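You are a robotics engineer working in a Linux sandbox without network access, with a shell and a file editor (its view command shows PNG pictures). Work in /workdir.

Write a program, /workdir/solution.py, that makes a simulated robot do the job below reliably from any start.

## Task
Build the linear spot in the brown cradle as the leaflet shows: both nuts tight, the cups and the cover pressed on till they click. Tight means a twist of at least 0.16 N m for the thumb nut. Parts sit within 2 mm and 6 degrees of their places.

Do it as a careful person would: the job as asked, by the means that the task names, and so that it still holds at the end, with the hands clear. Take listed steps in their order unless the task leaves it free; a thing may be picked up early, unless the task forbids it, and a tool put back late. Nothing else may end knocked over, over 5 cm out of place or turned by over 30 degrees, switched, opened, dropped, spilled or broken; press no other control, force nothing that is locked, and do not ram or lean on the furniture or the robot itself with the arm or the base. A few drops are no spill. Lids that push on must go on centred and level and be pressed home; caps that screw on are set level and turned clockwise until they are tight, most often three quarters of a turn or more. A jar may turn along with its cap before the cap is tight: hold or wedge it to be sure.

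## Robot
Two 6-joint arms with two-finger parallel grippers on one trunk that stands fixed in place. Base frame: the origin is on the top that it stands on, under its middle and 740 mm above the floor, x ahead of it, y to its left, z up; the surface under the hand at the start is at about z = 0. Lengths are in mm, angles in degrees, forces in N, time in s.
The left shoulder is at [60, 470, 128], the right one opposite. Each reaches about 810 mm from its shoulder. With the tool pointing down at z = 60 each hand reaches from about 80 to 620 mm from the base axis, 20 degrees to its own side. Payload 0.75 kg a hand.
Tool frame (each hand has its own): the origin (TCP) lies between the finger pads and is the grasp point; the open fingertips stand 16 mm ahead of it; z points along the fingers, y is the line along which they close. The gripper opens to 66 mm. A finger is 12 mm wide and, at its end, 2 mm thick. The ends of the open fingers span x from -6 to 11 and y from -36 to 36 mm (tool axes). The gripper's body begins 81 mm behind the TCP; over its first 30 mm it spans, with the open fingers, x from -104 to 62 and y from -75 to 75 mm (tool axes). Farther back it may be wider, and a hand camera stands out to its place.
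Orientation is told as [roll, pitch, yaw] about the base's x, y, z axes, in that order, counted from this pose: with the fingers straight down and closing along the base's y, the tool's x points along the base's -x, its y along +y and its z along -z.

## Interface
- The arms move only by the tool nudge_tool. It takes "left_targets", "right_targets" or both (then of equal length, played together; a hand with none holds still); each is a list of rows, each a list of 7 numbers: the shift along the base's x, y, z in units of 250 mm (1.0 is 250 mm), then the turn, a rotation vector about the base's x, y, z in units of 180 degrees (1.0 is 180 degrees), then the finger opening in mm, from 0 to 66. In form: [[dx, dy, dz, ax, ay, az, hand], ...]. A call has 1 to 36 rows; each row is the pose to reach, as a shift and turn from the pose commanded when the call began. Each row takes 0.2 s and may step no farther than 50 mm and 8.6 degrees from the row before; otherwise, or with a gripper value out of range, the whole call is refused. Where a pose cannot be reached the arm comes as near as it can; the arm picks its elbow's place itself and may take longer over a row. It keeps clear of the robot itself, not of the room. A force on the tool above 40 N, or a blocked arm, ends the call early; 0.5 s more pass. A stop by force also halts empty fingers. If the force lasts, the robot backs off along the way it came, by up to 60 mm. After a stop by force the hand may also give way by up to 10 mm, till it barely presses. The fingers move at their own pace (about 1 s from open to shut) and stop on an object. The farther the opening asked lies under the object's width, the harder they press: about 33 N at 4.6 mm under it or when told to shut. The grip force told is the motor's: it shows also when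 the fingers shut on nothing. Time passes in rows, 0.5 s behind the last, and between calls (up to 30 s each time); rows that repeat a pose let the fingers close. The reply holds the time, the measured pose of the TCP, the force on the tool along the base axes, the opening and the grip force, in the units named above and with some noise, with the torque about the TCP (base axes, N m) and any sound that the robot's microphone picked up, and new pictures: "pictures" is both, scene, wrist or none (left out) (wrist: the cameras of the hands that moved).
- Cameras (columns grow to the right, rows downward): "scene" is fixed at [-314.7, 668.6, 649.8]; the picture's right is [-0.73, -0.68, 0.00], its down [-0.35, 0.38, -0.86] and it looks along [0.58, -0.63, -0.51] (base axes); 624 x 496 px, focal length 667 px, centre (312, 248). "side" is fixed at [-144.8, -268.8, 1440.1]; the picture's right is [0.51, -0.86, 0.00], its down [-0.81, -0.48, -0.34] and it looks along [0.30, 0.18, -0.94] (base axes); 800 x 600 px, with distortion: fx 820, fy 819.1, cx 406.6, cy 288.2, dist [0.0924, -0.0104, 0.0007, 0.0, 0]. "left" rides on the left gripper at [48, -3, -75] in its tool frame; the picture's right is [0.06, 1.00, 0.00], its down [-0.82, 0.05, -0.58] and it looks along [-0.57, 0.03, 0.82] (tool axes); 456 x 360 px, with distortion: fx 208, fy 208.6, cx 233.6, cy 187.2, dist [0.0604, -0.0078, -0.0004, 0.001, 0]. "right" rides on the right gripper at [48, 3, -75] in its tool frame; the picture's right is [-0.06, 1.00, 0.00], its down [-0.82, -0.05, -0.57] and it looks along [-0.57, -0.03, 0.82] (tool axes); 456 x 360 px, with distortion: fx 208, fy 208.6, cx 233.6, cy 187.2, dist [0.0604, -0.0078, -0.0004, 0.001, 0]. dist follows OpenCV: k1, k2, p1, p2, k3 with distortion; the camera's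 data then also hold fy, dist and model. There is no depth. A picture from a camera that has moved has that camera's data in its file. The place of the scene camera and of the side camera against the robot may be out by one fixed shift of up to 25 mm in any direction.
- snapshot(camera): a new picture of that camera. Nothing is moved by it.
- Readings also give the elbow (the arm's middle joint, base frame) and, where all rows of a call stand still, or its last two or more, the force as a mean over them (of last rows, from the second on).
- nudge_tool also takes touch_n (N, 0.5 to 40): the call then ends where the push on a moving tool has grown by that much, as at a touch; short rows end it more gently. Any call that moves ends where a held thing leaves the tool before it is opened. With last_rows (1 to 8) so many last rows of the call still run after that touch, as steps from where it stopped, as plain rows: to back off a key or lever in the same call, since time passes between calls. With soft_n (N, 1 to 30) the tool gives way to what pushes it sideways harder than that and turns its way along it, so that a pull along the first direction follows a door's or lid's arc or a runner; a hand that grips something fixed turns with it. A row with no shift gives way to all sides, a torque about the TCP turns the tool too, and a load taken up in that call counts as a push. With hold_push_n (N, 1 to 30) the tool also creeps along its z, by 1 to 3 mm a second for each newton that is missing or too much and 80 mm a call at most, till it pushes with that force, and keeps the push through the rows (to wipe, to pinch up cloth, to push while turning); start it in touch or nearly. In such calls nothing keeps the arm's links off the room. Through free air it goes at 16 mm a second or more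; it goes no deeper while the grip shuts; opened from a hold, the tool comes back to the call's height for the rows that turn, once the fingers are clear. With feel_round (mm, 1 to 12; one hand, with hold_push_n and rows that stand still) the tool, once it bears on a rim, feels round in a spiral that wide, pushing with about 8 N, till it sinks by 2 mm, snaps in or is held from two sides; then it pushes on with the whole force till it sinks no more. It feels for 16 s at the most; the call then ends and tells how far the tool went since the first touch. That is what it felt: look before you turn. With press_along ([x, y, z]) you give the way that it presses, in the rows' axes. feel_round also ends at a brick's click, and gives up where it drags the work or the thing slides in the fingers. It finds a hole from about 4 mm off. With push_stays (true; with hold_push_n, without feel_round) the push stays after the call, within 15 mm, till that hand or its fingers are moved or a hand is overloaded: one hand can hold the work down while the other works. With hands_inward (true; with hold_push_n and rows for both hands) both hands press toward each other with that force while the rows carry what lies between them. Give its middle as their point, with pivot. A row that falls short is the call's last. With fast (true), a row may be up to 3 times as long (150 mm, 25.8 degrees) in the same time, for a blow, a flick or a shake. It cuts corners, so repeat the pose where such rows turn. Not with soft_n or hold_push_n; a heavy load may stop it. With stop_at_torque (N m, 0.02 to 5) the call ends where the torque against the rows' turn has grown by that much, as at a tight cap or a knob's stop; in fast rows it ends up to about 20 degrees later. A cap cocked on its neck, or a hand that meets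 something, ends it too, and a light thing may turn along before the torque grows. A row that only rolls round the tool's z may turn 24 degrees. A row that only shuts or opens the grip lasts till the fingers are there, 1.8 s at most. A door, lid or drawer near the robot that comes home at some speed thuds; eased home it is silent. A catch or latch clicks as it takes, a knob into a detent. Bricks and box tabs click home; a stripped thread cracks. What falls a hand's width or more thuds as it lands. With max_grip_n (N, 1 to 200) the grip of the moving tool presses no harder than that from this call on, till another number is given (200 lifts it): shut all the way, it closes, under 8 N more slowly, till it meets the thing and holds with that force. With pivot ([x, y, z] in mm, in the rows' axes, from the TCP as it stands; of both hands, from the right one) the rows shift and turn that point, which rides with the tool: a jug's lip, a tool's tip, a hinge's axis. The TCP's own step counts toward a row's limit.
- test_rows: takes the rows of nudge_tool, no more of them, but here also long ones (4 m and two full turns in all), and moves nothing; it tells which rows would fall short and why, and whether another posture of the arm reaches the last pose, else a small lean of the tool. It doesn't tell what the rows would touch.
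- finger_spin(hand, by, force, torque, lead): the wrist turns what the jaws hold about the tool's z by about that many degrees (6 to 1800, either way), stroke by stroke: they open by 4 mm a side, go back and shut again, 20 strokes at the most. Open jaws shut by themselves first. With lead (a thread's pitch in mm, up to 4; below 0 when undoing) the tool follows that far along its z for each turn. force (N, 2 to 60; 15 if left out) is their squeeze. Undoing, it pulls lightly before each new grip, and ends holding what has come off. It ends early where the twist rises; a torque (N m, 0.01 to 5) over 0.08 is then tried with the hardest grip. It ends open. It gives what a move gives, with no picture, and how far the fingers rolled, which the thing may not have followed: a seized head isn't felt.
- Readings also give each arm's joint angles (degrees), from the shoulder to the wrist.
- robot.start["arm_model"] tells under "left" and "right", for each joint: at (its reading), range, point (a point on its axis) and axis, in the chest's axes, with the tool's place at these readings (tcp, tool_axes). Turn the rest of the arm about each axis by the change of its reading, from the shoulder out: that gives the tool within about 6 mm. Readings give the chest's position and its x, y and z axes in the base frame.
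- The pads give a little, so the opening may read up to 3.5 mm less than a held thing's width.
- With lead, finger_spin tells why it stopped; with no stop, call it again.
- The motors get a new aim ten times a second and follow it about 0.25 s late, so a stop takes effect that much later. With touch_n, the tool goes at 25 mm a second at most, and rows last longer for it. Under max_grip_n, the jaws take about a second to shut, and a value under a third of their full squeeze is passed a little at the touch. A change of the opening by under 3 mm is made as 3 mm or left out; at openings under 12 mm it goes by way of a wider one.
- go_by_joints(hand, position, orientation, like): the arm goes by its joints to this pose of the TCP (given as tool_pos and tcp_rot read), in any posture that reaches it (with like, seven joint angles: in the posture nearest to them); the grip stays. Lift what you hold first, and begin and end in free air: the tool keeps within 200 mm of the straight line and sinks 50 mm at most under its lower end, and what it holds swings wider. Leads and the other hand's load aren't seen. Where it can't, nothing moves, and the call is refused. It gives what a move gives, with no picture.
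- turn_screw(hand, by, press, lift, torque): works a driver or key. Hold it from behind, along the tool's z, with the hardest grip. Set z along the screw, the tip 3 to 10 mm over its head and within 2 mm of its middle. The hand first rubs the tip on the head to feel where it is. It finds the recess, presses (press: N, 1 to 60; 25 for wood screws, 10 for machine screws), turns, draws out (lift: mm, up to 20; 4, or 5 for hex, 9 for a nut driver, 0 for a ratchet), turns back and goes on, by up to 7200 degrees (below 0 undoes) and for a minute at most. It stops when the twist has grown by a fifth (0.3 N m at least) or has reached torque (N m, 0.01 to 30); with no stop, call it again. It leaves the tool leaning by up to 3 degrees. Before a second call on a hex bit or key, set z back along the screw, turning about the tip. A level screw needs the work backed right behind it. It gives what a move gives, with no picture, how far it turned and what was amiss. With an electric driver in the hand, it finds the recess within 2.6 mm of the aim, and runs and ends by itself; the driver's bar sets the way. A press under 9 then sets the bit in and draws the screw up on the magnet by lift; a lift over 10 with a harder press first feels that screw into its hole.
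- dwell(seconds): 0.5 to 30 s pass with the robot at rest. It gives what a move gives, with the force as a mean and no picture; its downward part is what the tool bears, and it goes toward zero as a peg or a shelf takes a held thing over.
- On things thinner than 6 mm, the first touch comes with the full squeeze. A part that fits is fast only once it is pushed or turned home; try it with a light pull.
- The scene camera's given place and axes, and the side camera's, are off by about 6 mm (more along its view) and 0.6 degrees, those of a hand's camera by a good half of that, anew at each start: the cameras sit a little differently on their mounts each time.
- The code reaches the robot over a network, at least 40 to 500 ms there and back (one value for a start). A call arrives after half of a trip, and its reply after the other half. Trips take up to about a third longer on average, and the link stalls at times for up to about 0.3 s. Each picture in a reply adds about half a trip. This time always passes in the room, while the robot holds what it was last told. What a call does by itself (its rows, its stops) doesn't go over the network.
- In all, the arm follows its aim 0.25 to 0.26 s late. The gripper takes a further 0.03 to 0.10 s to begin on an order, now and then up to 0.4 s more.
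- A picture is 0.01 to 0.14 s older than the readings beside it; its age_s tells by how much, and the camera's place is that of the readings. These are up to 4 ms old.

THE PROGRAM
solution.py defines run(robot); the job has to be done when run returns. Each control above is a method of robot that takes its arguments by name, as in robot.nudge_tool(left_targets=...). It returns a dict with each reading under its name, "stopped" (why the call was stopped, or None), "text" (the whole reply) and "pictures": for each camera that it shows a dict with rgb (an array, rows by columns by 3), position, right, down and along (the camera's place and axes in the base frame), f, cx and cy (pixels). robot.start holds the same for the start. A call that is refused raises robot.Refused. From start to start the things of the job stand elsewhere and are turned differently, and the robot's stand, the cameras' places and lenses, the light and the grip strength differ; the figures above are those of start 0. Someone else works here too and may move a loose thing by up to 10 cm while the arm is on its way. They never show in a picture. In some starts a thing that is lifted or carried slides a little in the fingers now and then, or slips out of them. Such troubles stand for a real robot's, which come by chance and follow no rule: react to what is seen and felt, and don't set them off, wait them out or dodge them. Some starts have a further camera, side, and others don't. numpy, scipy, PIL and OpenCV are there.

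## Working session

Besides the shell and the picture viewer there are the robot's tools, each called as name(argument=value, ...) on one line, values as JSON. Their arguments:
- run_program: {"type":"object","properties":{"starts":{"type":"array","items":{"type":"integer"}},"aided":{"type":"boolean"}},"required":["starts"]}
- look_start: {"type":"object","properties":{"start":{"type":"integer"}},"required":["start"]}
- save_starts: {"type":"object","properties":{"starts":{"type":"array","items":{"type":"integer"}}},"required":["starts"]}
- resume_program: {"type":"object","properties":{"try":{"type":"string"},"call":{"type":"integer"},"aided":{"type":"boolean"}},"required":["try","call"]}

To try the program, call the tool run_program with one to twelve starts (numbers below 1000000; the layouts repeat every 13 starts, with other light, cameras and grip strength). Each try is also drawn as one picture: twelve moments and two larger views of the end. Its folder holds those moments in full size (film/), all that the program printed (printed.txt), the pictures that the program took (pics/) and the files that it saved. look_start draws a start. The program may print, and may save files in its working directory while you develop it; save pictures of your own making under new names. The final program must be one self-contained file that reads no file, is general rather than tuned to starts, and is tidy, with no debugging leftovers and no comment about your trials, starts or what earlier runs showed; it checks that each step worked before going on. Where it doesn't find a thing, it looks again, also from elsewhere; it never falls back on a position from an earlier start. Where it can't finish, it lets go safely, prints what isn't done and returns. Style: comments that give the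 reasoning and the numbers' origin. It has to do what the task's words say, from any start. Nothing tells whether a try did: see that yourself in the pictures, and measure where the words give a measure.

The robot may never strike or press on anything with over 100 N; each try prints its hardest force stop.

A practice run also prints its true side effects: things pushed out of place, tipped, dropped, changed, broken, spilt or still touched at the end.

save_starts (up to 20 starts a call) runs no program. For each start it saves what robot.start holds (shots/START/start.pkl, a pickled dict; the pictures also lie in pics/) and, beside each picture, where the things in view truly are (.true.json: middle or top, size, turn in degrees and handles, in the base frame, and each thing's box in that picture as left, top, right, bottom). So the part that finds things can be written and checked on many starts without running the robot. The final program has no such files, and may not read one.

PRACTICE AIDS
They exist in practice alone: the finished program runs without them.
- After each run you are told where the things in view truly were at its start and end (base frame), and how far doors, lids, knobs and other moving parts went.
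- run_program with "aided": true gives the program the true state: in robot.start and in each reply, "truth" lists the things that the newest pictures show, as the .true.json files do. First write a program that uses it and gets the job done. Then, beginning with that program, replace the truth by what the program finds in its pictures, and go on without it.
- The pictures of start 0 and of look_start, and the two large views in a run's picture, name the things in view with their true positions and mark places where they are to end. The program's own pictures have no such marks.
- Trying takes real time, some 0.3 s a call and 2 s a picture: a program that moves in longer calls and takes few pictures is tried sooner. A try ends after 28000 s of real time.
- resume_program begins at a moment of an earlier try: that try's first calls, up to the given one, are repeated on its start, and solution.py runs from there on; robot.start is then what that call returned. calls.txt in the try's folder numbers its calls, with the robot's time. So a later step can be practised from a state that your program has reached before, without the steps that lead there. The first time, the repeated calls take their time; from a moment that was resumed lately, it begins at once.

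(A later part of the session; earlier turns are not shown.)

```bash
cd /workdir/dev/src; cat a_geom.py b_vision.py c_arm.py
```

```text
import copy
import math

import cv2
import numpy as np
from scipy.optimize import linear_sum_assignment
from scipy.spatial.transform import Rotation

# --------------------------------------------------------------------------------------
# Rigid poses: 4 x 4 matrices in mm. A twist is (shift in mm, rotation vector in radians).
# --------------------------------------------------------------------------------------
DEG = math.pi / 180
UP = np.array([0.0, 0.0, 1.0])


def unit(v):
    v = np.asarray(v, float)
    return v / np.maximum(np.linalg.norm(v, axis=-1, keepdims=True), 1e-12)


def wrap(angle, period=2 * math.pi):
    return (angle + period / 2) % period - period / 2


def shift(x, y=0.0, z=0.0):
    pose = np.eye(4)
    pose[:3, 3] = x if np.ndim(x) else (x, y, z)
    return pose


def turn(axis, angle):
    i, j = {'x': (1, 2), 'y': (2, 0), 'z': (0, 1)}[axis]
    pose = np.eye(4)
    pose[i, i] = pose[j, j] = math.cos(angle)
    pose[j, i] = math.sin(angle)
    pose[i, j] = -pose[j, i]
    return pose


def lying(x, y, yaw, z=0.0):
    return shift(x, y, z) @ turn('z', yaw)


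def yaw_of(pose):
    return math.atan2(pose[1, 0], pose[0, 0])


def inverse(pose):
    out = np.eye(4)
    out[:3, :3] = pose[:3, :3].T
    out[:3, 3] = -out[:3, :3] @ pose[:3, 3]
    return out


def carry(pose, points):
    return np.asarray(points, float) @ pose[:3, :3].T + pose[:3, 3]


def from_twist(twist):
    pose = shift(twist[:3])
    pose[:3, :3] = cv2.Rodrigues(np.array(twist[3:], float))[0]
    return pose


def to_twist(pose):
    return np.r_[pose[:3, 3], Rotation.from_matrix(pose[:3, :3]).as_rotvec()]


def difference(a, b):
    """The shift of the origin and the turn, in the outer axes, that take pose b to pose a."""
    return np.r_[a[:3, 3] - b[:3, 3], to_twist(a @ inverse(b))[3:]]


def adjoint(pose):
    """Turns a twist in the pose's own axes into the same motion in the outer axes."""
    rot = pose[:3, :3]
    out = np.kron(np.eye(2), rot)
    out[:3, 3:] = np.cross(pose[:3, 3], rot.T).T
    return out


def spread(mm, degrees):
    """Covariance of a pose from its standard errors, one for all axes or one for each."""
    return np.diag(np.r_[np.broadcast_to(mm, 3), np.broadcast_to(degrees, 3) * DEG] ** 2)


# --------------------------------------------------------------------------------------
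# Shapes: the edges that a part shows and the solids with which it hides others.
# --------------------------------------------------------------------------------------
class Shape:
    """Each edge sample holds its point, its tangent, the two faces that meet there (as vectors
    across them), the radius by which the edge is rounded, and a weight."""

    def __init__(self):
        self.edges = np.zeros((0, 14))
        self.walls = []                     # upright cylinders: x, y, z0, z1, radius, weight
        self.solids = []                    # pose, half sizes, is it round

    def _add(self, points, tangents, face_a, face_b, radius, weight):
        ones = np.ones((len(points), 1))
        rows = np.hstack([points, ones * tangents, ones * face_a, ones * face_b,
                          ones * radius, ones * weight])
        self.edges = np.vstack([self.edges, rows])
        return self

    def line(self, a, b, face_a, face_b, radius=0.0, weight=1.0):
        a, b = np.array(a, float), np.array(b, float)
        length = np.linalg.norm(b - a)
        # Corners blur, so the samples keep off them; long edges need fewer per mm.
        count = max(1, int(1.9 * length ** 0.62 - 1.3))
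        margin = min(0.35, 1.3 / length)
        at = margin + (1 - 2 * margin) * (np.arange(count)[:, None] + 0.5) / count
        return self._add(a + at * (b - a), (b - a) / length, face_a, face_b, radius, weight)

    def ring(self, centre, radius, flat, wall, rounded=0.0, weight=1.0):
        """A level circle. Its flat face runs `flat` mm outward, its wall `wall` mm upward."""
        count = int(10.3 + 2.1 * radius)
        angle = (np.arange(count) + 0.5) * 2 * math.pi / count
        out = np.c_[np.cos(angle), np.sin(angle), np.zeros(count)]
        points = centre + out * (radius + np.sign(flat) * rounded) + UP * np.sign(wall) * rounded
        return self._add(points, np.cross(UP, out), out * flat, UP * wall, rounded, weight)

    def outline_of(self, x0, x1, y0, y1, z, flat, wall, rounded=0.0, weight=1.0):
        """A level rectangle, with faces as for a ring."""
        grow = np.sign(flat) * rounded
        z = z + np.sign(wall) * rounded
        corners = np.array([[x0 - grow, y0 - grow, z], [x1 + grow, y0 - grow, z],
                            [x1 + grow, y1 + grow, z], [x0 - grow, y1 + grow, z]])
        for a, b in zip(corners, np.roll(corners, -1, 0)):
            self.line(a, b, np.cross(unit(b - a), UP) * flat, UP * wall, rounded, weight)
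        return self

    def solid(self, x0, x1, y0, y1, z0, z1, is_round=False):
        low, high = np.array([x0, y0, z0], float), np.array([x1, y1, z1], float)
        self.solids.append((shift((low + high) / 2), (high - low) / 2, is_round))
        return self

    def box(self, x0, x1, y0, y1, z0, z1, rounded=0.0, top=1.0, foot=0.5, upright=0.5):
        width, height = min(x1 - x0, y1 - y0), z1 - z0
        self.outline_of(x0, x1, y0, y1, z1, -width, -height, rounded, top)
        if foot:
            self.outline_of(x0, x1, y0, y1, z0, -width, height, rounded, foot)
        if upright and height > 5:
            for x, dx in ((x0 + rounded, x1 - x0), (x1 - rounded, x0 - x1)):
                for y, dy in ((y0 + rounded, y1 - y0), (y1 - rounded, y0 - y1)):
                    self.line((x, y, z0), (x, y, z1), (dx, 0, 0), (0, dy, 0), rounded, upright)
        r = rounded
        return self.solid(x0 + r, x1 - r, y0 + r, y1 - r, z0 + r, z1 - r)

    def post(self, x, y, radius, z0, z1, rounded=0.0, top=1.0, foot=0.5, wall=1.0):
        if top:
            self.ring((x, y, z1), radius, -radius, z0 - z1, rounded, top)
        if foot:
            self.ring((x, y, z0), radius, -radius, z1 - z0, rounded, foot)
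        if wall:
            self.walls.append((x, y, z0, z1, radius, wall))
        r = radius - rounded
        return self.solid(x - r, x + r, y - r, y + r, z0 + rounded, z1 - rounded, True)

    def join(self, other, pose=np.eye(4), weight=1.0):
        """Adds another upright shape; with no weight it only hides things."""
        if weight:
            rows = other.edges.copy()
            rows[:, :12] = (rows[:, :12].reshape(-1, 3) @ pose[:3, :3].T).reshape(-1, 12)
            rows[:, :3] += pose[:3, 3]
            rows[:, 13] *= weight
            self.edges = np.vstack([self.edges, rows])
            for x, y, z0, z1, radius, wall in other.walls:
                x, y, z = carry(pose, (x, y, z0))
                self.walls.append((x, y, z, z + z1 - z0, radius, wall * weight))
        self.solids += [(pose @ at, half, is_round) for at, half, is_round in other.solids]
        return self

    def distance(self, points):
        """From each point to the nearest solid; below zero inside one."""
        nearest = np.full(points.shape[:-1], np.inf)
        for pose, half, is_round in self.solids:
            out = np.abs((points - pose[:3, 3]) @ pose[:3, :3])
            if is_round:
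                out[..., 0] = np.hypot(out[..., 0], out[..., 1])
                out[..., 1] = -np.inf
            out -= half
            gap = np.sqrt((np.maximum(out, 0) ** 2).sum(-1)) + np.minimum(out.max(-1), 0)
            nearest = np.minimum(nearest, gap)
        return nearest

    def hides(self, points, eye, grow=-0.15):
        """Which points lie behind a solid, with the solids grown by so many mm."""
        hidden = np.zeros(len(points), bool)
        for pose, half, is_round in self.solids:
            start = (points - pose[:3, 3]) @ pose[:3, :3]
            way = (eye - points) @ pose[:3, :3] + 1e-9
            half = np.maximum(half + grow, 0.01)
            near, far = (-half - start) / way, (half - start) / way
            enter, leave = np.minimum(near, far).max(1), np.maximum(near, far).min(1)
            if is_round:
                a = (way[:, :2] ** 2).sum(1)
                b = (way[:, :2] * start[:, :2]).sum(1)
                root = b * b - a * ((start[:, :2] ** 2).sum(1) - half[0] ** 2)
                root = np.sqrt(np.maximum(root, 0))
                enter, leave = np.maximum(enter, (-b - root) / a), np.minimum(leave, (root - b) / a)
            hidden |= np.maximum(enter, 0) < np.minimum(leave, 1)
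        return hidden

    def facing(self, eye):
        """The edge samples for one eye: points, tangents, the way across them, how far the two
        faces run that way, and weights. Rounded edges show only where they are the outline."""
        rows = [self.edges]
        for x, y, z0, z1, radius, weight in self.walls:
            toward = math.atan2(eye[1] - y, eye[0] - x)
            graze = math.acos(min(1.0, radius / max(math.hypot(eye[0] - x, eye[1] - y), 1e-6)))
            count = max(1, int((z1 - z0) / 2.3))
            for angle in (toward + graze, toward - graze):
                out = np.array([math.cos(angle), math.sin(angle), 0.0]) * radius
                wall = np.tile(np.r_[out + (x, y, 0), UP, -out, -out, 0.0, weight], (count, 1))
                wall[:, 2] = z0 + (z1 - z0) * (np.arange(count) + 0.5) / count
                rows.append(wall)
        rows = np.vstack(rows)
        points, tangents, radius = rows[:, :3], rows[:, 3:6], rows[:, 12]
        across = np.cross(tangents, unit(eye - points))
        weights = rows[:, 13] * (np.linalg.norm(across, axis=1) > 0.25)
        across = unit(across)
        across *= np.where((across * rows[:, 6:9]).sum(1) < 0, -1.0, 1.0)[:, None]
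        runs = np.c_[(across * rows[:, 6:9]).sum(1), (across * rows[:, 9:12]).sum(1)]
        crease = runs[:, 1] < 0
        points = points - across * (radius * ~crease)[:, None]
        return points, tangents, across, runs, weights * ~(crease & (radius > 0))


# --------------------------------------------------------------------------------------
# Pictures and the fitting of shapes to them.
# --------------------------------------------------------------------------------------
def disc(radius):
    return cv2.getStructuringElement(cv2.MORPH_ELLIPSE, (2 * radius + 1,) * 2)


class Picture:
    def __init__(self, data):
        self.rgb = np.asarray(data['rgb'], np.float32)
        self.height, self.width = self.rgb.shape[:2]
        self.focal = np.array([data['f'], data.get('fy', data['f'])], float)
        self.centre = np.array([data['cx'], data['cy']], float) - 0.5       # to array indices
        self.dist = np.array(data.get('dist', np.zeros(5)), float)
        self.told = shift(np.array(data['position'], float))
        axes = np.array([data['right'], data['down'], data['along']], float).T
        self.told[:3, :3] = Rotation.from_matrix(axes).as_matrix()
        self.pose = self.told
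        self.clear = np.ones((self.height, self.width), bool)

    def project(self, points):
        """Pixels of points in the camera's axes, by OpenCV's lens model."""
        flat = points[..., :2] / np.maximum(points[..., 2:], 1e-3)
        x, y = flat[..., 0], flat[..., 1]
        r2 = np.minimum(x * x + y * y, 3.5)         # the polynomial folds back beyond the corners
        k1, k2, p1, p2, k3 = self.dist
        radial = 1 + r2 * (k1 + r2 * (k2 + r2 * k3))
        bent = np.stack([x * radial + 2 * p1 * x * y + p2 * (r2 + 2 * x * x),
                         y * radial + 2 * p2 * x * y + p1 * (r2 + 2 * y * y)], -1)
        return np.where(points[..., 2:] > 5, np.clip(bent * self.focal + self.centre, -1e4, 1e4), -1e4)

    def shows(self, pixels, border=3):
        x, y = np.round(pixels[..., 0]).astype(int), np.round(pixels[..., 1]).astype(int)
        inside = (x >= border) & (y >= border) & (x < self.width - border) & (y < self.height - border)
        return inside & self.clear[np.where(inside, y, 0), np.where(inside, x, 0)]

    def mask(self, points, margin):
        """Marks the hull of some points (in the camera's axes) as not to be used."""
        pixels = np.round(self.project(points[points[:, 2] > 5.1])).astype(np.int32)
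        if len(pixels):
            covered = np.zeros((self.height, self.width), np.uint8)
            cv2.fillConvexPoly(covered, cv2.convexHull(pixels), 1)
            self.clear &= cv2.dilate(covered, disc(margin)) == 0

    def sample(self, pixels, image=None):
        image = self.rgb if image is None else image
        return cv2.remap(image, pixels.astype(np.float32), None, cv2.INTER_CUBIC,
                         borderMode=cv2.BORDER_REPLICATE)


class Marks:
    """The edge samples of a shape that a picture should show, and the edges found near them."""
    STEP = 0.5
    PIXEL_ERROR = 0.5       # per sample; neighbours err together, so above the bare noise

    def __init__(self, picture, seen, shape, cover=None):
        self.picture = picture
        eye = inverse(seen)[:3, 3]
        points, tangents, across, runs, weights = shape.facing(eye)
        pixels = picture.project(carry(seen, points))
        index = np.nonzero((weights > 0) & picture.shows(pixels))[0]
        hidden = shape.hides(points[index], eye)
        if cover is not None:
            hidden |= cover.hides(points[index], eye, 1.5)
        index = index[~hidden]
        points, pixels, runs = points[index], pixels[index], runs[index]
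        along = unit(picture.project(carry(seen, points + 0.1 * tangents[index])) - pixels)
        normals = np.c_[-along[:, 1], along[:, 0]]
        gain = ((picture.project(carry(seen, points + 0.1 * across[index])) - pixels) * normals).sum(1) / 0.1
        normals *= np.where(gain < 0, -1.0, 1.0)[:, None]
        # A face seen nearly edge-on merges with its neighbour's edge: creases beside it are
        # dropped and outlines count for less.
        narrow = np.abs(runs * gain[:, None]).min(1) < 2.0
        weights = weights[index] * np.where(narrow, 0.4 * (runs[:, 1] >= 0), 1.0)
        keep = weights > 0
        self.index, self.points, self.pixels = index[keep], points[keep], pixels[keep]
        self.normals, self.weights = normals[keep], weights[keep]

    def search(self, reach):
        """Finds the colour steps within so many pixels across each sample."""
        offsets = np.arange(-reach - 1, reach + 1.01, self.STEP)
        along = np.c_[self.normals[:, 1], -self.normals[:, 0]][:, None]
        line = self.pixels[:, None] + offsets[None, :, None] * self.normals[:, None]
        profile = sum(self.picture.sample(line + k * along) for k in (-0.8, 0, 0.8)) / 3
        # Steps count against the local brightness, so that dark parts weigh like bright ones.
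        step = np.linalg.norm(profile[:, 2:] - profile[:, :-2], axis=2)
        strength = step / (profile[:, 1:-1].mean(2) + 40)
        before, here, after = step[:, :-2], step[:, 1:-1], step[:, 2:]
        peak = (here > before) & (here >= after) & self.picture.shows(line[:, 2:-2], 2)
        self.offsets = offsets[2:-2] + self.STEP * 0.5 * (before - after) / np.minimum(before - 2 * here + after, -1e-6)
        strength = strength[:, 1:-1] * peak
        self.strength = strength * (strength > 0.06)

    def match(self, seen, scale):
        """Residuals to the likeliest step of each sample, and how far to trust them."""
        moved = ((self.picture.project(carry(seen, self.points)) - self.pixels) * self.normals).sum(1)
        gaps = self.offsets - moved[:, None]
        merit = self.strength / (self.strength + 0.25) * np.exp(-0.5 * (gaps / (1.5 * scale + 0.5)) ** 2)
        rows, best = np.arange(len(gaps)), merit.argmax(1)
        gap, strength = gaps[rows, best], self.strength[rows, best]
        trust = strength ** 2 / (strength ** 2 + 0.15 ** 2) / (1 + (gap / scale) ** 2) ** 2
        return np.where(strength > 0, gap, 0.0), np.where(strength > 0, trust, 0.0)

    def evidence(self, seen, scale):
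        """Normal equations for the shape's twist, and the weight of the samples that fit."""
        gap, trust = self.match(seen, scale)
        slopes = self.slopes(seen)
        weighted = slopes.T * (trust * self.weights / self.PIXEL_ERROR ** 2)
        return weighted @ slopes, weighted @ gap, self.weights @ ((np.abs(gap) < 0.9) & (trust > 0.03))

    def slopes(self, seen):
        """Pixels across the edge for each unit of the shape's own twist."""
        local = carry(seen, self.points)
        pull = self.normals * self.picture.focal / local[:, 2:]
        pull = np.c_[pull, -(pull * local[:, :2]).sum(1) / local[:, 2]] @ seen[:3, :3]
        return np.c_[pull, np.cross(self.points, pull)]


class Fit:
    """Fits a shape's pose to pictures. `views` are pairs of a picture and its camera's pose in
    the frame of `guess`; `doubt` is the guess's covariance; `cover` (in that frame) hides."""

    def __init__(self, views, shape, guess, doubt, reaches=(5, 2.5, 1.5), cover=None):
        prior = np.linalg.inv(doubt)
        self.pose, self.info = guess, np.zeros((6, 6))
        self.count = self.score = 0.0
        for reach in reaches:
            hide = None if cover is None else Shape().join(cover, inverse(self.pose), 0)
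            marks = [(Marks(picture, inverse(camera) @ self.pose, shape, hide), inverse(camera))
                     for picture, camera in views]
            marks = [(mark, eye) for mark, eye in marks if len(mark.points)]
            if not marks:
                break
            for mark, _ in marks:
                mark.search(reach + 1)
            for scale in np.geomspace(reach * 0.7, max(0.6, reach * 0.3), 5):
                self.info, push, found = map(sum, zip(*(mark.evidence(eye @ self.pose, scale)
                                                        for mark, eye in marks)))
                push -= prior @ to_twist(inverse(guess) @ self.pose)
                self.pose = self.pose @ from_twist(np.linalg.solve(self.info + prior, push))
            self.count = sum(mark.weights.sum() for mark, _ in marks)
            self.score = found / self.count
        self.doubt = np.linalg.inv(self.info + prior)



# --------------------------------------------------------------------------------------
# The arm's geometry. Link lengths are those that reproduce the pose readings from the joint
# readings. The true arm differs from the read one by 18 constant errors, fitted anew in each run.
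# --------------------------------------------------------------------------------------
UPPER_ARM, FOREARM, HAND = np.array([59.55, 0.0, 300.0]), 300.0, 199.75
LINKS = (('z', shift(0)), ('y', shift(0)), ('y', shift(UPPER_ARM)),
         ('z', shift(0)), ('y', shift(0, 0, FOREARM)), ('z', shift(0, 0, HAND)))
FINGERS_DOWN = np.diag([-1.0, 1.0, -1.0, 1.0])
# Standard errors before any picture: shoulder pose, joint zeros, camera mount (task's figures).
ARM_DOUBT = np.r_[2, 2, 3, np.array([0.4, 0.4, 0.2, 1, 1, 1, 3, 3, 3]) * DEG, 4, 4, 4, [0.3 * DEG] * 3]

# A finger's outline, triangulated from the hand's camera (tool axes; y from the pad outward).
BLADE = np.array([(7.3, 2.2, 17.3), (7.3, 0.2, 17.3), (-2.3, 0.2, 16.5), (-20, 4.7, -40),
                  (-26, 6.3, -60), (25, 8, -50), (21, 21, -40)])
KNUCKLE = np.array([(20.5, 12, -36), (20.5, 45, -36), (25, 8, -50), (-26, 6.3, -60), (-26, 90, -60)])
# Balls (x, y, z, radius) that fill the gripper's body as the task gives it: rail, camera, housing, wrist.
BODY = np.array([(0, -52, -98, 27), (0, 0, -100, 36), (0, 52, -98, 27), (44, 0, -92, 20), (-45, 0, -108, 30),
                 (-78, 0, -108, 31), (-70, 0, -138, 33), (0, 0, -145, 45), (0, 0, -190, 45)], float)
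GLOBE = unit([(x, y, z) for x in range(-2, 3) for y in range(-2, 3) for z in range(-2, 3) if x or y or z])


def moved(pose, balls):
    return np.c_[carry(pose, balls[:, :3]), balls[:, 3]]


def finger_hulls(opening):
    """Blade and knuckle of each finger, with points along the edges since the lens bends them."""
    part = np.linspace(0, 1, 8)[:, None, None, None]
    hulls = [(corners + (0, opening / 2, 0)) * (1, sign, 1) for sign in (1, -1) for corners in (BLADE, KNUCKLE)]
    return [(hull[:, None] * part + hull[None] * (1 - part)).reshape(-1, 3) for hull in hulls]


def hand_balls(opening):
    """The blades' three long edges as points, the knuckles and the body as balls."""
    part = np.array([0, 0.1, 0.2, 0.35, 0.5, 0.7, 1])[:, None]
    finger = np.vstack([BLADE[a] + part * (BLADE[b] - BLADE[a]) for a, b in ((0, 6), (1, 5), (2, 3))])
    finger = np.vstack([np.c_[finger, np.zeros(len(finger))], (0, 22, -58, 24)]) + (0, opening / 2, 0, 0)
    return np.vstack([finger, finger * (1, -1, 1, 1), BODY])


def arm_balls(frames):
    """Base column, upper arm and forearm."""
    shoulder, elbow, wrist = (frames[joint][:3, 3] for joint in (1, 2, 4))
    links = ((shoulder * (1, 1, 0), shoulder, 80, 3), (shoulder, elbow, 62, 6), (elbow, wrist, 45, 7))
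    return np.vstack([np.c_[np.linspace(a, b, count), np.full(count, radius)] for a, b, radius, count in links])


class Kinematics:
    def __init__(self, side, start):
        self.side = side
        self.sign = 1 if side == 'left' else -1
        self.shoulder = np.array([60.0, 470.0 * self.sign, 128.0])
        self.errors = np.zeros(18)
        self.other = self.table_colour = None
        self.mount = inverse(self.read_pose(start)) @ Picture(start['pictures'][side]).told

    def read_pose(self, reply):
        pose = shift(np.array(reply[self.side + '_tool_pos'], float))
        pose[:3, :3] = Rotation.from_euler('xyz', reply[self.side + '_tcp_rot'], degrees=True).as_matrix()
        return pose @ FINGERS_DOWN

    def read_angles(self, reply, pose=None):
        """The joint readings are rounded to 0.1 degree, so the finer pose reading sharpens them.
        The third reading is a dummy joint; the left arm counts its upright axes backward."""
        angles = np.array(reply[self.side + '_joint angles'], float)[[0, 1, 3, 4, 5, 6]] * DEG
        angles = angles * [-self.sign, 1, 1, -self.sign, 1, -self.sign]
        frames = self.chain(angles, False)
        gap = difference(self.read_pose(reply) if pose is None else pose, frames[-1])
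        slopes = self.motions(frames, frames[-1][:3, 3])
        weighted = slopes.T @ np.linalg.inv(spread(0.1, 0.05))
        return angles + np.linalg.solve(weighted @ slopes + np.eye(6) / (0.05 * DEG) ** 2, weighted @ gap)

    def chain(self, angles, true=True):
        """The frames of the six joints; the last is the tool's."""
        pose, frames = shift(self.shoulder), []
        if true:
            pose, angles = pose @ from_twist(self.errors[:6]), angles + self.errors[6:12]
        for (axis, link), angle in zip(LINKS, angles):
            pose = pose @ link @ turn(axis, angle)
            frames.append(pose)
        return frames

    def angles_for(self, tool, true=True):
        """Joint readings at which the tool has that pose, elbow up."""
        base = shift(self.shoulder) @ from_twist(self.errors[:6] * true)
        tool = inverse(base) @ tool
        wrist = carry(tool, (0, 0, -HAND))
        upper, crook = np.linalg.norm(UPPER_ARM), math.atan2(UPPER_ARM[0], UPPER_ARM[2])
        bend = math.acos(np.clip((wrist @ wrist - upper ** 2 - FOREARM ** 2) / (2 * upper * FOREARM), -1, 1))
        waist = math.atan2(wrist[1], wrist[0])
        lean = (math.atan2(math.hypot(*wrist[:2]), wrist[2]) - crook
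                - math.atan2(FOREARM * math.sin(bend), upper + FOREARM * math.cos(bend)))
        rest = inverse(turn('z', waist) @ turn('y', lean + bend + crook)) @ tool
        angles = np.array([waist, lean, bend + crook, math.atan2(rest[1, 2], rest[0, 2]),
                           math.acos(np.clip(rest[2, 2], -1, 1)), math.atan2(rest[2, 1], -rest[2, 0])])
        return wrap(angles - self.errors[6:12] * true)

    @staticmethod
    def motions(frames, point):
        """For a unit of each joint (columns): the shift of a point on the hand, and the turn."""
        axes = np.array([frame[:3, 2 if axis == 'z' else 1] for frame, (axis, _) in zip(frames, LINKS)])
        return np.c_[np.cross(axes, point - np.array(frames)[:, :3, 3]), axes].T

    def camera_on_tool(self):
        return self.mount @ from_twist(self.errors[12:])

    def camera_motions(self, angles):
        """The twist of the hand's camera (base axes) for a unit of each of the 18 errors."""
        frames = self.chain(angles)
        return np.c_[adjoint(shift(self.shoulder)), self.motions(frames, np.zeros(3)),
                     adjoint(frames[-1] @ self.camera_on_tool())]


class HandPicture(Picture):
    """A picture by a hand's camera. It keeps the readings, so that its pose follows the calibration."""

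    def __init__(self, arm, reply):
        super().__init__(reply['pictures'][arm.side])
        read = arm.read_pose(reply)
        read[:3, :3] = (self.told @ inverse(arm.mount))[:3, :3]             # told with more digits
        self.arm, self.angles = arm, arm.read_angles(reply, read)
        self.readings = {name: value for name, value in reply.items() if name != 'pictures'}
        self.place()
        self.mask_robot()

    def place(self):
        self.tool = self.arm.chain(self.angles)[-1]
        self.pose = self.tool @ self.arm.camera_on_tool()

    def mask_robot(self):
        """Hides the own fingers and the other arm. An uncalibrated mount is up to 14 pixels off."""
        margin = 2 if self.arm.errors.any() else 14
        self.clear[:] = True
        for hull in finger_hulls(self.readings[self.arm.side + '_grip_width']):
            self.mask(carry(inverse(self.arm.camera_on_tool()), hull), margin)
        other = self.arm.other
        frames = other.chain(other.read_angles(self.readings))
        for hull in finger_hulls(self.readings[other.side + '_grip_width'])[::2]:
            self.mask(carry(inverse(self.pose) @ frames[-1], hull), margin)
        for *centre, radius in np.vstack([arm_balls(frames), moved(frames[-1], BODY)]):
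            self.mask(carry(inverse(self.pose), centre) + radius * GLOBE, 0)

    def likeness(self, kind):
        """0 to 1 for each pixel: how much its colour, set against the table's, is that of a kind."""
        smooth = cv2.GaussianBlur(self.rgb, (0, 0), 0.7)
        red, green, blue = cv2.split(np.log((smooth + 5) / (self.arm.table_colour + 5)).astype(np.float32))
        mean, width = TINTS[kind]
        square = sum(((value - m) / w) ** 2 for value, m, w in zip((green, red - green, green - blue), mean, width))
        return 1 / (1 + square ** 2)
```

```bash
cd /workdir/dev/src; cat d_parts.py e_calib.py f_motion.py
```

```text
# --------------------------------------------------------------------------------------
# The parts. Sizes were measured in close pictures. Each frame has its origin at the middle of
# the underside and its x along the part.
# --------------------------------------------------------------------------------------
PLATE_TOP = 10.0


def plate_shape(top, foot):
    return Shape().box(-145, 145, -40, 50, 0, PLATE_TOP, 2.0, top=top, foot=foot, upright=0)


def with_stops(shape):
    def stop(half, inner, outer):
        block = Shape().line((-half, outer, 18), (half, outer, 18), (0, -6, 0), (0, 0, -8))
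        for x in (-half, half):
            block.line((x, inner, 18), (x, outer, 18), (-x, 0, 0), (0, 0, -8))
        return block.solid(-half, half, inner, outer, PLATE_TOP, 18)

    for angle in (0, math.pi):
        shape.join(stop(14, 115.5, 121.5), turn('z', angle + math.pi / 2))
        for x in (-85, 85):
            shape.join(stop(12, 20.5, 26.5), turn('z', angle) @ shift(x))
    return shape


def with_letters(shape):
    """The straight strokes of the print on the plate."""
    for x in (69.02, 61.19, 57.78, 51.86, 48.40, 30.49, 9.18, -11.64, -48.02, -56.53, -64.35):
        for side in (-0.92, 0.92):
            shape.line((x + side, 37, PLATE_TOP), (x + side, 45.8, PLATE_TOP), (-2 * side, 0, 0), (4 * side, 0, 0), 0, 0.5)
    bars = {45.8: ((64, 70), (42.5, 49), (-54.3, -47.5), (-62.3, -56), (-70.2, -64)),
            37.0: ((42.7, 49), (-15.5, -8), (-54, -47.5), (3.5, 9.5), (25, 31), (-32.5, -27))}
    for y, spans in bars.items():
        inward = 1.5 * np.sign(41.4 - y)
        for x0, x1 in spans:
            shape.line((x0, y, PLATE_TOP), (x1, y, PLATE_TOP), (0, inward, 0), (0, -3 * inward, 0))
    return shape


STUDS, CELLS, TABS = (-98, 98), (-64, -32, 0, 32, 64), (-127.2, 127.2)


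def sink_shape():
    """The fins hide the foot's edge. The studs' tapered tips, the ledges and the tabs have little contrast."""
    shape = Shape().box(-113, 113, -17.8, 17.8, 0, 29.7, foot=0, upright=0.3)
    for stud, angle in zip(STUDS, (0, math.pi)):
        shape.post(stud, 0, 2.5, 30, 52.5, top=0, foot=0.2)
        end = Shape().box(110, 135.2, -11, 11, 11.5, 14.5, top=0.3, foot=0, upright=0)
        shape.join(end.box(126, 128.5, -5.8, 5.8, 14.5, 29, top=0.5, foot=0, upright=0.5), turn('z', angle))
    return shape


def drilled(shape, places, radius, height, weight=1.0):
    """The lower rim shows through a hole, which the solid would hide: only the upper one counts."""
    for x in places:
        shape.ring((x, 0, height), radius, 5, -height, 0, weight)
    return shape


def strip_shape():
    shape = drilled(Shape().box(-110, 110, -15, 15, 0, 1.6, foot=0), STUDS, 3.75, 1.6)
    for x in CELLS:
        shape.outline_of(x - 4, x + 4, -4, 4, 2.4, -2, -0.8, 0, 0.3)
    return shape


def cup_shape():
    shape = Shape().ring((0, 0, 20), 13.8, -1.8, -20).ring((0, 0, 0), 13.8, -3.5, 20, 0, 0.5)
    shape.ring((0, 0, 20), 12.0, 1.8, -20, 0, 0.3)
    return shape.post(0, 0, 13.8, 0, 20, top=0, foot=0)


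def clip_shape():
    """The frame is that of the orange body; the wire loop points along +x."""
    shape = Shape().box(-6.4, 6.4, -11, 11, 0, 16, 0.4)
    return shape.outline_of(-2.1, 2.1, -6.6, 6.6, 16, 4, -16).solid(6.4, 33, -7.5, 7.5, 1, 3)


SHAPES = {
    'cradle': with_letters(with_stops(plate_shape(0.15, 0))),      # the bevel blurs the outline
    'rails': Shape().box(229, 241, -62, 62, 0, 14).box(369, 381, -62, 62, 0, 14),    # in the cradle's frame
    'leaflet': Shape().box(0, 2, -211, 211, 0, 298, top=0.5, foot=1.0, upright=1.0),
    'sink': sink_shape(),
    'bar': drilled(Shape().box(-110, 110, -15, 15, 0, 4), STUDS, 3.7, 4),
    'strip': strip_shape(),
    'carrier': drilled(drilled(Shape().box(-110, 110, -16, 16, 0, 8), STUDS, 3.5, 8), CELLS, 8.34, 8),
    'nut': drilled(Shape().post(0, 0, 11.0, 0, 14), [0], 3.2, 14),
    'lens': Shape().post(0, 0, 10.3, 6, 15).post(0, 0, 7.6, 0, 6, top=0, foot=0.3, wall=0.3),
    'cup': cup_shape(),
    'clip': clip_shape(),
    'cover': drilled(Shape().box(-116.5, 116.5, -21.5, 21.5, 0, 38, 0.5), CELLS, 14.7, 38),
}
# The leaflet is an A3 board; its frame lies in its lower edge, with z up its face and x behind it.
LEAFLET_LEAN, LEAFLET_FOOT = 30.3 * DEG, 4.4
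SIZES = {'sink': (226, 36, 30), 'bar': (220, 30, 4), 'strip': (220, 30, 1.6), 'carrier': (220, 32, 8),
         'nut': (22, 22, 14), 'lens': (20.6, 20.6, 15), 'cup': (27.6, 27.6, 20), 'clip': (12.8, 22, 16),
         'cover': (233, 43, 38), 'cradle': (290, 90, PLATE_TOP)}
ROUND, FLAT = ('nut', 'lens', 'cup'), ('bar', 'strip', 'carrier')
# Colour against the table's, in logarithms (brightness, red over green, green over blue): the
# mean and the spread. Metal and gloss vary much in brightness.
TINTS = {'cradle': ((-0.35, 0.40, 0.24), (0.35, 0.13, 0.13)), 'sink': ((0.0, 0.11, -0.09), (0.8, 0.11, 0.075)),
         'bar': ((0.05, 0.50, 0.44), (0.7, 0.2, 0.16)), 'strip': ((0.07, -0.50, 0.32), (0.5, 0.28, 0.2)),
         'carrier': ((0.65, 0.09, 0.02), (0.3, 0.12, 0.1)), 'nut': ((0.15, 0.30, 0.95), (0.8, 0.22, 0.4)),
         'lens': ((0.47, 0.06, -0.05), (0.25, 0.1, 0.08)), 'cup': ((-1.8, 0.04, 0.0), (1.2, 0.3, 0.3)),
         'clip': ((-0.05, 0.66, 0.38), (0.6, 0.25, 0.3)), 'cover': ((0.62, 0.08, -0.02), (0.35, 0.12, 0.1))}


class Thing:
    def __init__(self, kind, pose, score=1.0):
        self.kind, self.pose, self.score, self.shape = kind, pose, score, SHAPES[kind]


def gather(things, weight=0.0):
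    shape = Shape()
    for thing in things:
        shape.join(thing.shape, thing.pose, weight)
    return shape


# --------------------------------------------------------------------------------------
# Calibration: the cradle and the parts lie level on the table, so pictures of them from many
# postures give both their places and each arm's errors.
# --------------------------------------------------------------------------------------
def plate_only(picture, cradle):
    """The picture reduced to the wooden patches on the plate's expected place, without stops,
    letters and thin rails."""
    patch = (cv2.GaussianBlur(picture.likeness('cradle'), (0, 0), 1.0) > 0.3).astype(np.uint8)
    outlines = cv2.findContours(cv2.morphologyEx(patch, cv2.MORPH_CLOSE, disc(4)),
                                cv2.RETR_EXTERNAL, cv2.CHAIN_APPROX_SIMPLE)[0]
    cv2.drawContours(patch, outlines, -1, 1, -1)
    labels = cv2.connectedComponents(cv2.morphologyEx(patch, cv2.MORPH_OPEN, disc(8)))[1]
    plate = [(x, y, PLATE_TOP) for x in range(-120, 121, 10) for y in (-20, 5, 30)]
    pixels = picture.project(carry(inverse(picture.pose) @ cradle.pose, plate))
    column, row = np.round(pixels[picture.shows(pixels)]).astype(int).T
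    votes = np.bincount(labels[row, column], minlength=2)[1:]
    patch = np.isin(labels, 1 + np.nonzero(votes > 2)[0]).astype(np.float32)
    plain = copy.copy(picture)
    plain.rgb = np.dstack([cv2.GaussianBlur(patch, (0, 0), 1.0) * 200] * 3)
    return plain


def calibrate(arms, pictures, cradle):
    """Uncalibrated, the cradle is up to 40 pixels off. Its patch, then its outline and stops, bring
    it within the 3 pixels in which no stroke of the print is mistaken for its neighbour."""
    for reaches in ((50, 30, 20, 10), (15, 8, 5)):
        adjust(arms, [(plate_only(picture, cradle), cradle, plate_shape(1, 1)) for picture in pictures], reaches)
        for picture in pictures:
            picture.place()
            picture.mask_robot()
    adjust(arms, [(picture, cradle, with_stops(plate_shape(1, 0))) for picture in pictures], (9, 6, 4, 2.5))
    return adjust(arms, [(picture, cradle, cradle.shape) for picture in pictures], (2.5, 1.5, 1.5))


def adjust(arms, sightings, reaches):
    """Gauss-Newton on the arms' errors and on each thing's x, y and yaw. A sighting is a picture,
    a thing and the shape to look for. Gives the share of the edges that were found."""
    things = list(dict.fromkeys(thing for _, thing, _ in sightings))
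    pictures = dict.fromkeys(picture for picture, _, _ in sightings)
    weak = np.r_[ARM_DOUBT, ARM_DOUBT, [100, 100, 1] * len(things)] ** -2.0
    for reach in reaches:
        marks = [(Marks(picture, inverse(picture.pose) @ thing.pose, shape), thing) for picture, thing, shape in sightings]
        marks = [(mark, thing) for mark, thing in marks if len(mark.points)]
        for mark, _ in marks:
            mark.search(reach + 1)
        for scale in np.geomspace(reach * 0.7, max(0.6, reach * 0.3), 4):
            normal, found = np.diag(weak), 0.0
            pull = -weak * np.r_[arms[0].errors, arms[1].errors, np.zeros(3 * len(things))]
            for mark, thing in marks:
                picture, to_thing = mark.picture, adjoint(inverse(thing.pose))
                info, push, fitting = mark.evidence(inverse(picture.pose) @ thing.pose, scale)
                # A picture is no better than its pose reading, however many edges it shows.
                at_tool = to_thing @ adjoint(picture.tool)
                soften = np.linalg.inv(np.eye(6) + info @ at_tool @ spread(0.12, 0.03) @ at_tool.T)
                slopes = np.zeros((6, len(weak)))
                first = 18 * arms.index(picture.arm)
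                slopes[:, first:first + 18] = -to_thing @ picture.arm.camera_motions(picture.angles)
                slopes[[0, 1, 5], 36 + 3 * things.index(thing) + np.arange(3)] = 1
                normal += slopes.T @ soften @ info @ slopes
                pull += slopes.T @ soften @ push
                found += fitting
            step = np.linalg.solve(normal, pull)
            arms[0].errors += step[:18]
            arms[1].errors += step[18:36]
            for thing, change in zip(things, step[36:].reshape(-1, 3)):
                thing.pose = thing.pose @ lying(*change)
            for picture in pictures:
                picture.place()
    return found / max(1.0, sum(mark.weights.sum() for mark, _ in marks))


# --------------------------------------------------------------------------------------
# Moving an arm. All poses are true ones; they are turned into commands at the last moment.
# --------------------------------------------------------------------------------------
REACH = 588.0           # shoulder to wrist; the straight arm is 606 long
JOINT_LOW = np.array([-170, -100, 8, -170, 12, -170]) * DEG
JOINT_HIGH = np.array([170, 68, 170, 170, 122, 170]) * DEG
STIFFNESS = np.array([43, 250, 227, 37, 45, 20]) * 1000.0     # N mm for a radian of lead
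WEIGHTS = (5.8, 3.3, 4.4)       # N that the motors leave uncarried at elbow, wrist and hand
BAND = np.array([0.25, 0.40, 0.28, 0.14, 0.11, 0.29]) * DEG
BAND_PER_SAG = np.array([0, 0.3, 0.2, 0, 0, 0])
MOST_LEAD = np.array([9, 9, 9, 0.8, 0.8, 1.5]) * DEG       # at the wrist, about 3 N sideways
SWAY = 1.7              # mm at the hand; just enough to break the wrist loose


def hand_pose(position, heading, tilt=0.0, roll=0.0):
    """Fingers down, the camera looking toward `heading`, the fingertips leaning that way by `tilt`."""
    return shift(np.array(position, float)) @ turn('z', heading) @ turn('y', -tilt) @ turn('x', roll) @ FINGERS_DOWN


class Trouble(Exception):
    """A step did not work as planned."""


class Link:
    """The robot and its newest reply, which holds the readings of both arms."""

    def __init__(self, robot):
        self.robot, self.reply = robot, robot.start

    def call(self, name, **arguments):
        self.reply = getattr(self.robot, name)(**arguments)
        return self.reply


class Arm(Kinematics):
    """Each joint is a spring between command and link, with dry friction. So a command is the
    wanted angle, plus the spring's stretch under gravity and any wanted push, plus the friction's
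    dead band in the way of travel."""

    def __init__(self, link, side):
        super().__init__(side, link.reply)
        self.link = link
        self.aim = self.read_pose(link.reply)           # the commanded pose, in the readings' terms
        self.lost = True                                # is that pose only an estimate?
        self.opening = 66.0
        self.held = self.hold = None                    # the part in the fingers, and its pose in the tool
        self.load = 0.0                                 # N, the weight of what the hand holds

    @property
    def angles(self):
        return self.read_angles(self.link.reply)

    @property
    def commanded(self):
        return self.angles_for(self.aim, False)

    @property
    def tool(self):
        return self.chain(self.angles)[-1]

    @property
    def width(self):
        return self.link.reply[self.side + '_grip_width']

    def held_balls(self):
        return moved(self.hold, outline_balls(self.held.kind))

    def stretch(self, angles, force, point=(0, 0, 0)):
        """How far the commands must lead for the hand to exert a force at a point (tool axes)."""
        frames = self.chain(angles)
        return force @ self.motions(frames, carry(frames[-1], point))[:3] / STIFFNESS

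    def sag(self, angles):
        frames = self.chain(angles)
        places = (frames[2][:3, 3], frames[4][:3, 3], carry(frames[5], (-10, 0, -120)), frames[5][:3, 3])
        torque = sum(weight * self.motions(frames, place)[2] * (np.arange(6) < joints)
                     for weight, place, joints in zip((*WEIGHTS, self.load), places, (2, 4, 6, 6)))
        return torque / STIFFNESS

    def rest(self, angles):
        """The command under which the arm stays where it is."""
        return angles + self.sag(angles)

    def band(self, angles):
        return BAND + BAND_PER_SAG * np.abs(self.sag(angles))

    def strain(self, tool, spare=0.0):
        """0 for an easy posture, more toward a straight arm or a joint's end, infinite beyond."""
        length = np.linalg.norm(carry(tool, (0, 0, -HAND)) - self.shoulder)
        if length > REACH - spare:
            return math.inf
        angles = self.angles_for(tool)
        room = np.minimum(angles - JOINT_LOW, JOINT_HIGH - angles) / DEG
        if room.min() < spare:
            return math.inf
        return (max(0.0, length - 540) / 25) ** 2 + (np.maximum(0, 1 - room / (15, 15, 15, 120, 12, 90)) ** 2).sum() * 3

    def raised(self, tool, height):
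        """The pose lifted to at least that height, and drawn in as far as the reach demands."""
        tool = shift(0, 0, max(0.0, height - tool[2, 3])) @ tool
        wrist = carry(tool, (0, 0, -HAND)) - self.shoulder
        excess = math.hypot(*wrist[:2]) - math.sqrt((REACH - 1) ** 2 - wrist[2] ** 2)
        return shift(-unit(wrist * (1, 1, 0)) * max(0.0, excess)) @ tool

    def polar(self, tool):
        """Azimuth, radius and height about the shoulder, lean, and roll. Blending these keeps a
        path within reach and the wrist's roll off its end stops."""
        x, y = tool[:2, 3] - self.shoulder[:2]
        azimuth = math.atan2(y, x)
        local = FINGERS_DOWN @ turn('z', -azimuth) @ tool
        lean = unit(np.cross(UP, local[:3, 2])) * math.acos(min(1.0, local[2, 2]))
        roll = yaw_of(inverse(from_twist(np.r_[0, 0, 0, lean])) @ local)
        return np.r_[azimuth, math.hypot(x, y), tool[2, 3], lean[:2], roll]

    def from_polar(self, polar):
        azimuth, radius, height, lean_x, lean_y, roll = polar
        return (lying(*self.shoulder[:2], azimuth, height) @ shift(radius) @ FINGERS_DOWN
                @ from_twist([0, 0, 0, lean_x, lean_y, 0]) @ turn('z', roll))

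    def path(self, goal, start=None, step=28.0):
        """Poses for the rows to a goal, starting and ending gently."""
        a, b = self.polar(self.tool if start is None else start), self.polar(goal)
        change = b - a
        length = math.hypot(change[0] * max(a[1], b[1]), change[1], change[2])
        swing = abs(change[5] - change[0]) + math.hypot(*change[3:5]) * 1.5
        count = max(1, math.ceil(max(length / step, swing / (6 * DEG))))
        part = np.arange(1, count + 1) / count
        return [self.from_polar(a + change * t) for t in part - 0.25 * np.sin(2 * math.pi * part) / (2 * math.pi)]

    def command(self, commands, opening=None, **options):
        """One call, with a row for each set of joint commands."""
        self.opening = self.opening if opening is None else float(np.clip(opening, 0, 66))
        aims = [self.chain(angles, False)[-1] for angles in commands] or [self.aim]
        rows = [[*difference(aim, self.aim) / np.repeat((250, math.pi), 3), self.opening] for aim in aims]
        options.setdefault('pictures', 'none')
        reply = self.link.call('nudge_tool', **{self.side + '_targets': np.array(rows).tolist()}, **options)
        self.aim = aims[-1]
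        short = [name for name in reply if 'out of reach' in name]
        if reply['stopped'] or short:
            # A stop makes the measured pose the commanded one, under which the arm would sink.
            self.lost = True
            if reply['stopped']:
                self.aim = self.read_pose(reply)
            raise Trouble(reply['stopped'] or short[0])
        return reply

    def reset(self, tool):
        """Rows are relative, and the command is not told. Only this move sets it outright."""
        self.aim = self.chain(self.rest(self.angles_for(tool)), False)[-1]
        orientation = Rotation.from_matrix((self.aim @ FINGERS_DOWN)[:3, :3]).as_euler('xyz', degrees=True)
        self.link.call('go_by_joints', hand=self.side, position=self.aim[:3, 3].tolist(), orientation=orientation.tolist())
        self.lost = False

    def follow(self, poses, opening=None, **options):
        """The arm trails by 0.25 s, so the last pose is held for two more rows. Then the lead is
        taken back, or the joints would creep on by it."""
        before, lead, commands = self.angles, np.zeros(6), []
        for pose in poses:
            angles = self.angles_for(pose)
            lead = np.clip(lead + 5 * (angles - before), -self.band(angles), self.band(angles))
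            commands.append(self.rest(angles) + lead)
            before = angles
        commands += [commands[-1]] * 2 + [self.rest(before)]
        while len(commands) > 36:
            self.command(commands[:30], opening)
            commands = commands[30:]
        return self.command(commands, opening, **options)

    def go(self, goal, opening=None, step=28.0, **options):
        return self.follow(self.path(goal, step=step), opening, **options)

    def look(self):
        """A row that stands still brings the joint readings with the picture; a snapshot does not."""
        return HandPicture(self, self.command([], pictures='wrist'))

    def grip(self, opening, **options):
        self.command([], opening, **options)
        return self.width

    def ease(self, commands, sway=0.0):
        """Blends into new commands. The wrist's joints stick, then jump by 1 to 2 mm at the hand;
        swayed in a shrinking spiral of so many mm they come to rest within 0.5 mm instead."""
        start = self.commanded
        count = max(4 if sway else 2, 1 + int(np.abs(commands - start).sum() / (3 * DEG)))
        rows = [start + (commands - start) * min(1, k / count) for k in range(1, max(count, 12 * bool(sway)) + 2)]
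        for k, row in enumerate(rows[:12]):
            phase = (k + 0.5) * math.pi / 2
            row[3:] += np.array([math.sin(phase), math.cos(phase), math.cos(phase)]) * sway / HAND * (1 - k / 12)
        return self.command(rows)

    def relax(self):
        """Takes all lead off the joints."""
        self.ease(self.rest(self.angles))

    def offset(self, goal, point):
        """What a point of the hand (tool axes) lacks to its goal once the shoulder has swung it to
        the goal's height (x, y and turn about z), and the wrist's turns that would make it up."""
        frames = self.chain(self.angles)
        here = frames[-1] @ shift(np.array(point, float))
        slopes = self.motions(frames, here[:3, 3])
        level = (np.eye(6) - np.outer(slopes[:, 1], np.eye(6)[2]) / slopes[2, 1])[[0, 1, 5]]
        gap = level @ difference(goal @ shift(np.array(point, float)), here)
        return gap, np.r_[0, 0, 0, np.linalg.solve(level @ slopes[:, 3:], gap)]

    def steered(self, goal, point):
        """The commands with the wrist's moved on toward the goal's line. The three big joints are
        too coarse for this, and are left as they stick."""
        rest = self.rest(self.angles)
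        return rest + np.clip(self.commanded + 0.65 * self.offset(goal, point)[1] - rest, -MOST_LEAD, MOST_LEAD)

    def settle(self, goal, point, within=0.5, twist=1.0 * DEG):
        """Lines a point of the hand up over its goal. Gives the mm by which it is still off."""
        for attempt in range(8):
            gap = self.offset(goal, point)[0]
            if np.hypot(*gap[:2]) < within and abs(gap[2]) < twist:
                break
            if np.hypot(*gap[:2]) > 3.0 and attempt < 2:
                self.go(shift(0, 0, max(6.0, self.tool[2, 3] - goal[2, 3])) @ goal, step=4)
            else:
                self.ease(self.steered(goal, point), SWAY)
        return np.hypot(*self.offset(goal, point)[0][:2])

    def lower(self, goal, point, height=0.0, force=4.0, sway=SWAY):
        """Lets a point of the hand down by the shoulder to so many mm over its goal, or till it is
        held up with about that force. Above the goal the wrist keeps it in line; below, guides do.
        Gives the height reached."""
        before = math.inf
        for _ in range(20):
            angles = self.angles
            frames = self.chain(angles)
            here = carry(frames[-1], point)
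            over, lever = here[2] - carry(goal, point)[2], -self.motions(frames, here)[2, 1]
            rest, band = self.rest(angles)[1], self.band(angles)[1]
            lead, most = self.commanded[1] - rest, band + force * lever / STIFFNESS[1]
            if over < height + 0.6 or (lead > most - 0.05 * DEG and before - over < 0.3):
                break
            commands = self.steered(goal, point) if over > 0 else self.commanded
            lead = max(lead, 0.2 * band) + (0.6 + 0.6 * (over - height)) / lever
            commands[1], before = rest + min(lead, most), over
            self.ease(commands, sway)
        # With its lead left on, the shoulder would creep on by 0.3 mm a second.
        self.ease(self.commanded - np.eye(6)[1] * lead)
        return carry(self.tool, point)[2] - carry(goal, point)[2]

    def roll(self, angle, step, **options):
        """Turns the last joint alone to an angle, by so much a row. Gives the torque against it."""
        start = self.commanded
        count = max(1, math.ceil(abs(angle - start[5]) / step))
        rows = [start + np.eye(6)[5] * (angle - start[5]) * k / count for k in range(1, count + 1)]
        return self.command(rows + rows[-1:] * 2, **options)[self.side + '_wrist_torque'][2]

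    def push(self, point, most):
        """Loads the joints' springs just as a downward force at the point needs, so the hand does
        not lean sideways on the work, by 3 N more each time. Tells whether something snapped."""
        angles, start = self.angles, carry(self.tool, point)
        rest, lead, before, snapped = self.rest(angles), self.stretch(angles, -UP, point), 0.0, False
        for force in np.arange(12, most + 1, 3):
            ramp = np.r_[np.linspace(before, force, 2 + int(force - before) // 2)[1:], force]
            snapped, before = 'snap' in self.command([rest + lead * part for part in ramp]).get('heard', ''), force
            note('  pushed', force, snapped, carry(self.tool, point) - start, self.width, self.link.reply[self.side + '_wrist_force'])
            if snapped or np.linalg.norm(carry(self.tool, point) - start) > 9:
                break
        self.command([rest + lead * part for part in np.linspace(before, 0, 7)[1:]])
        return snapped
```

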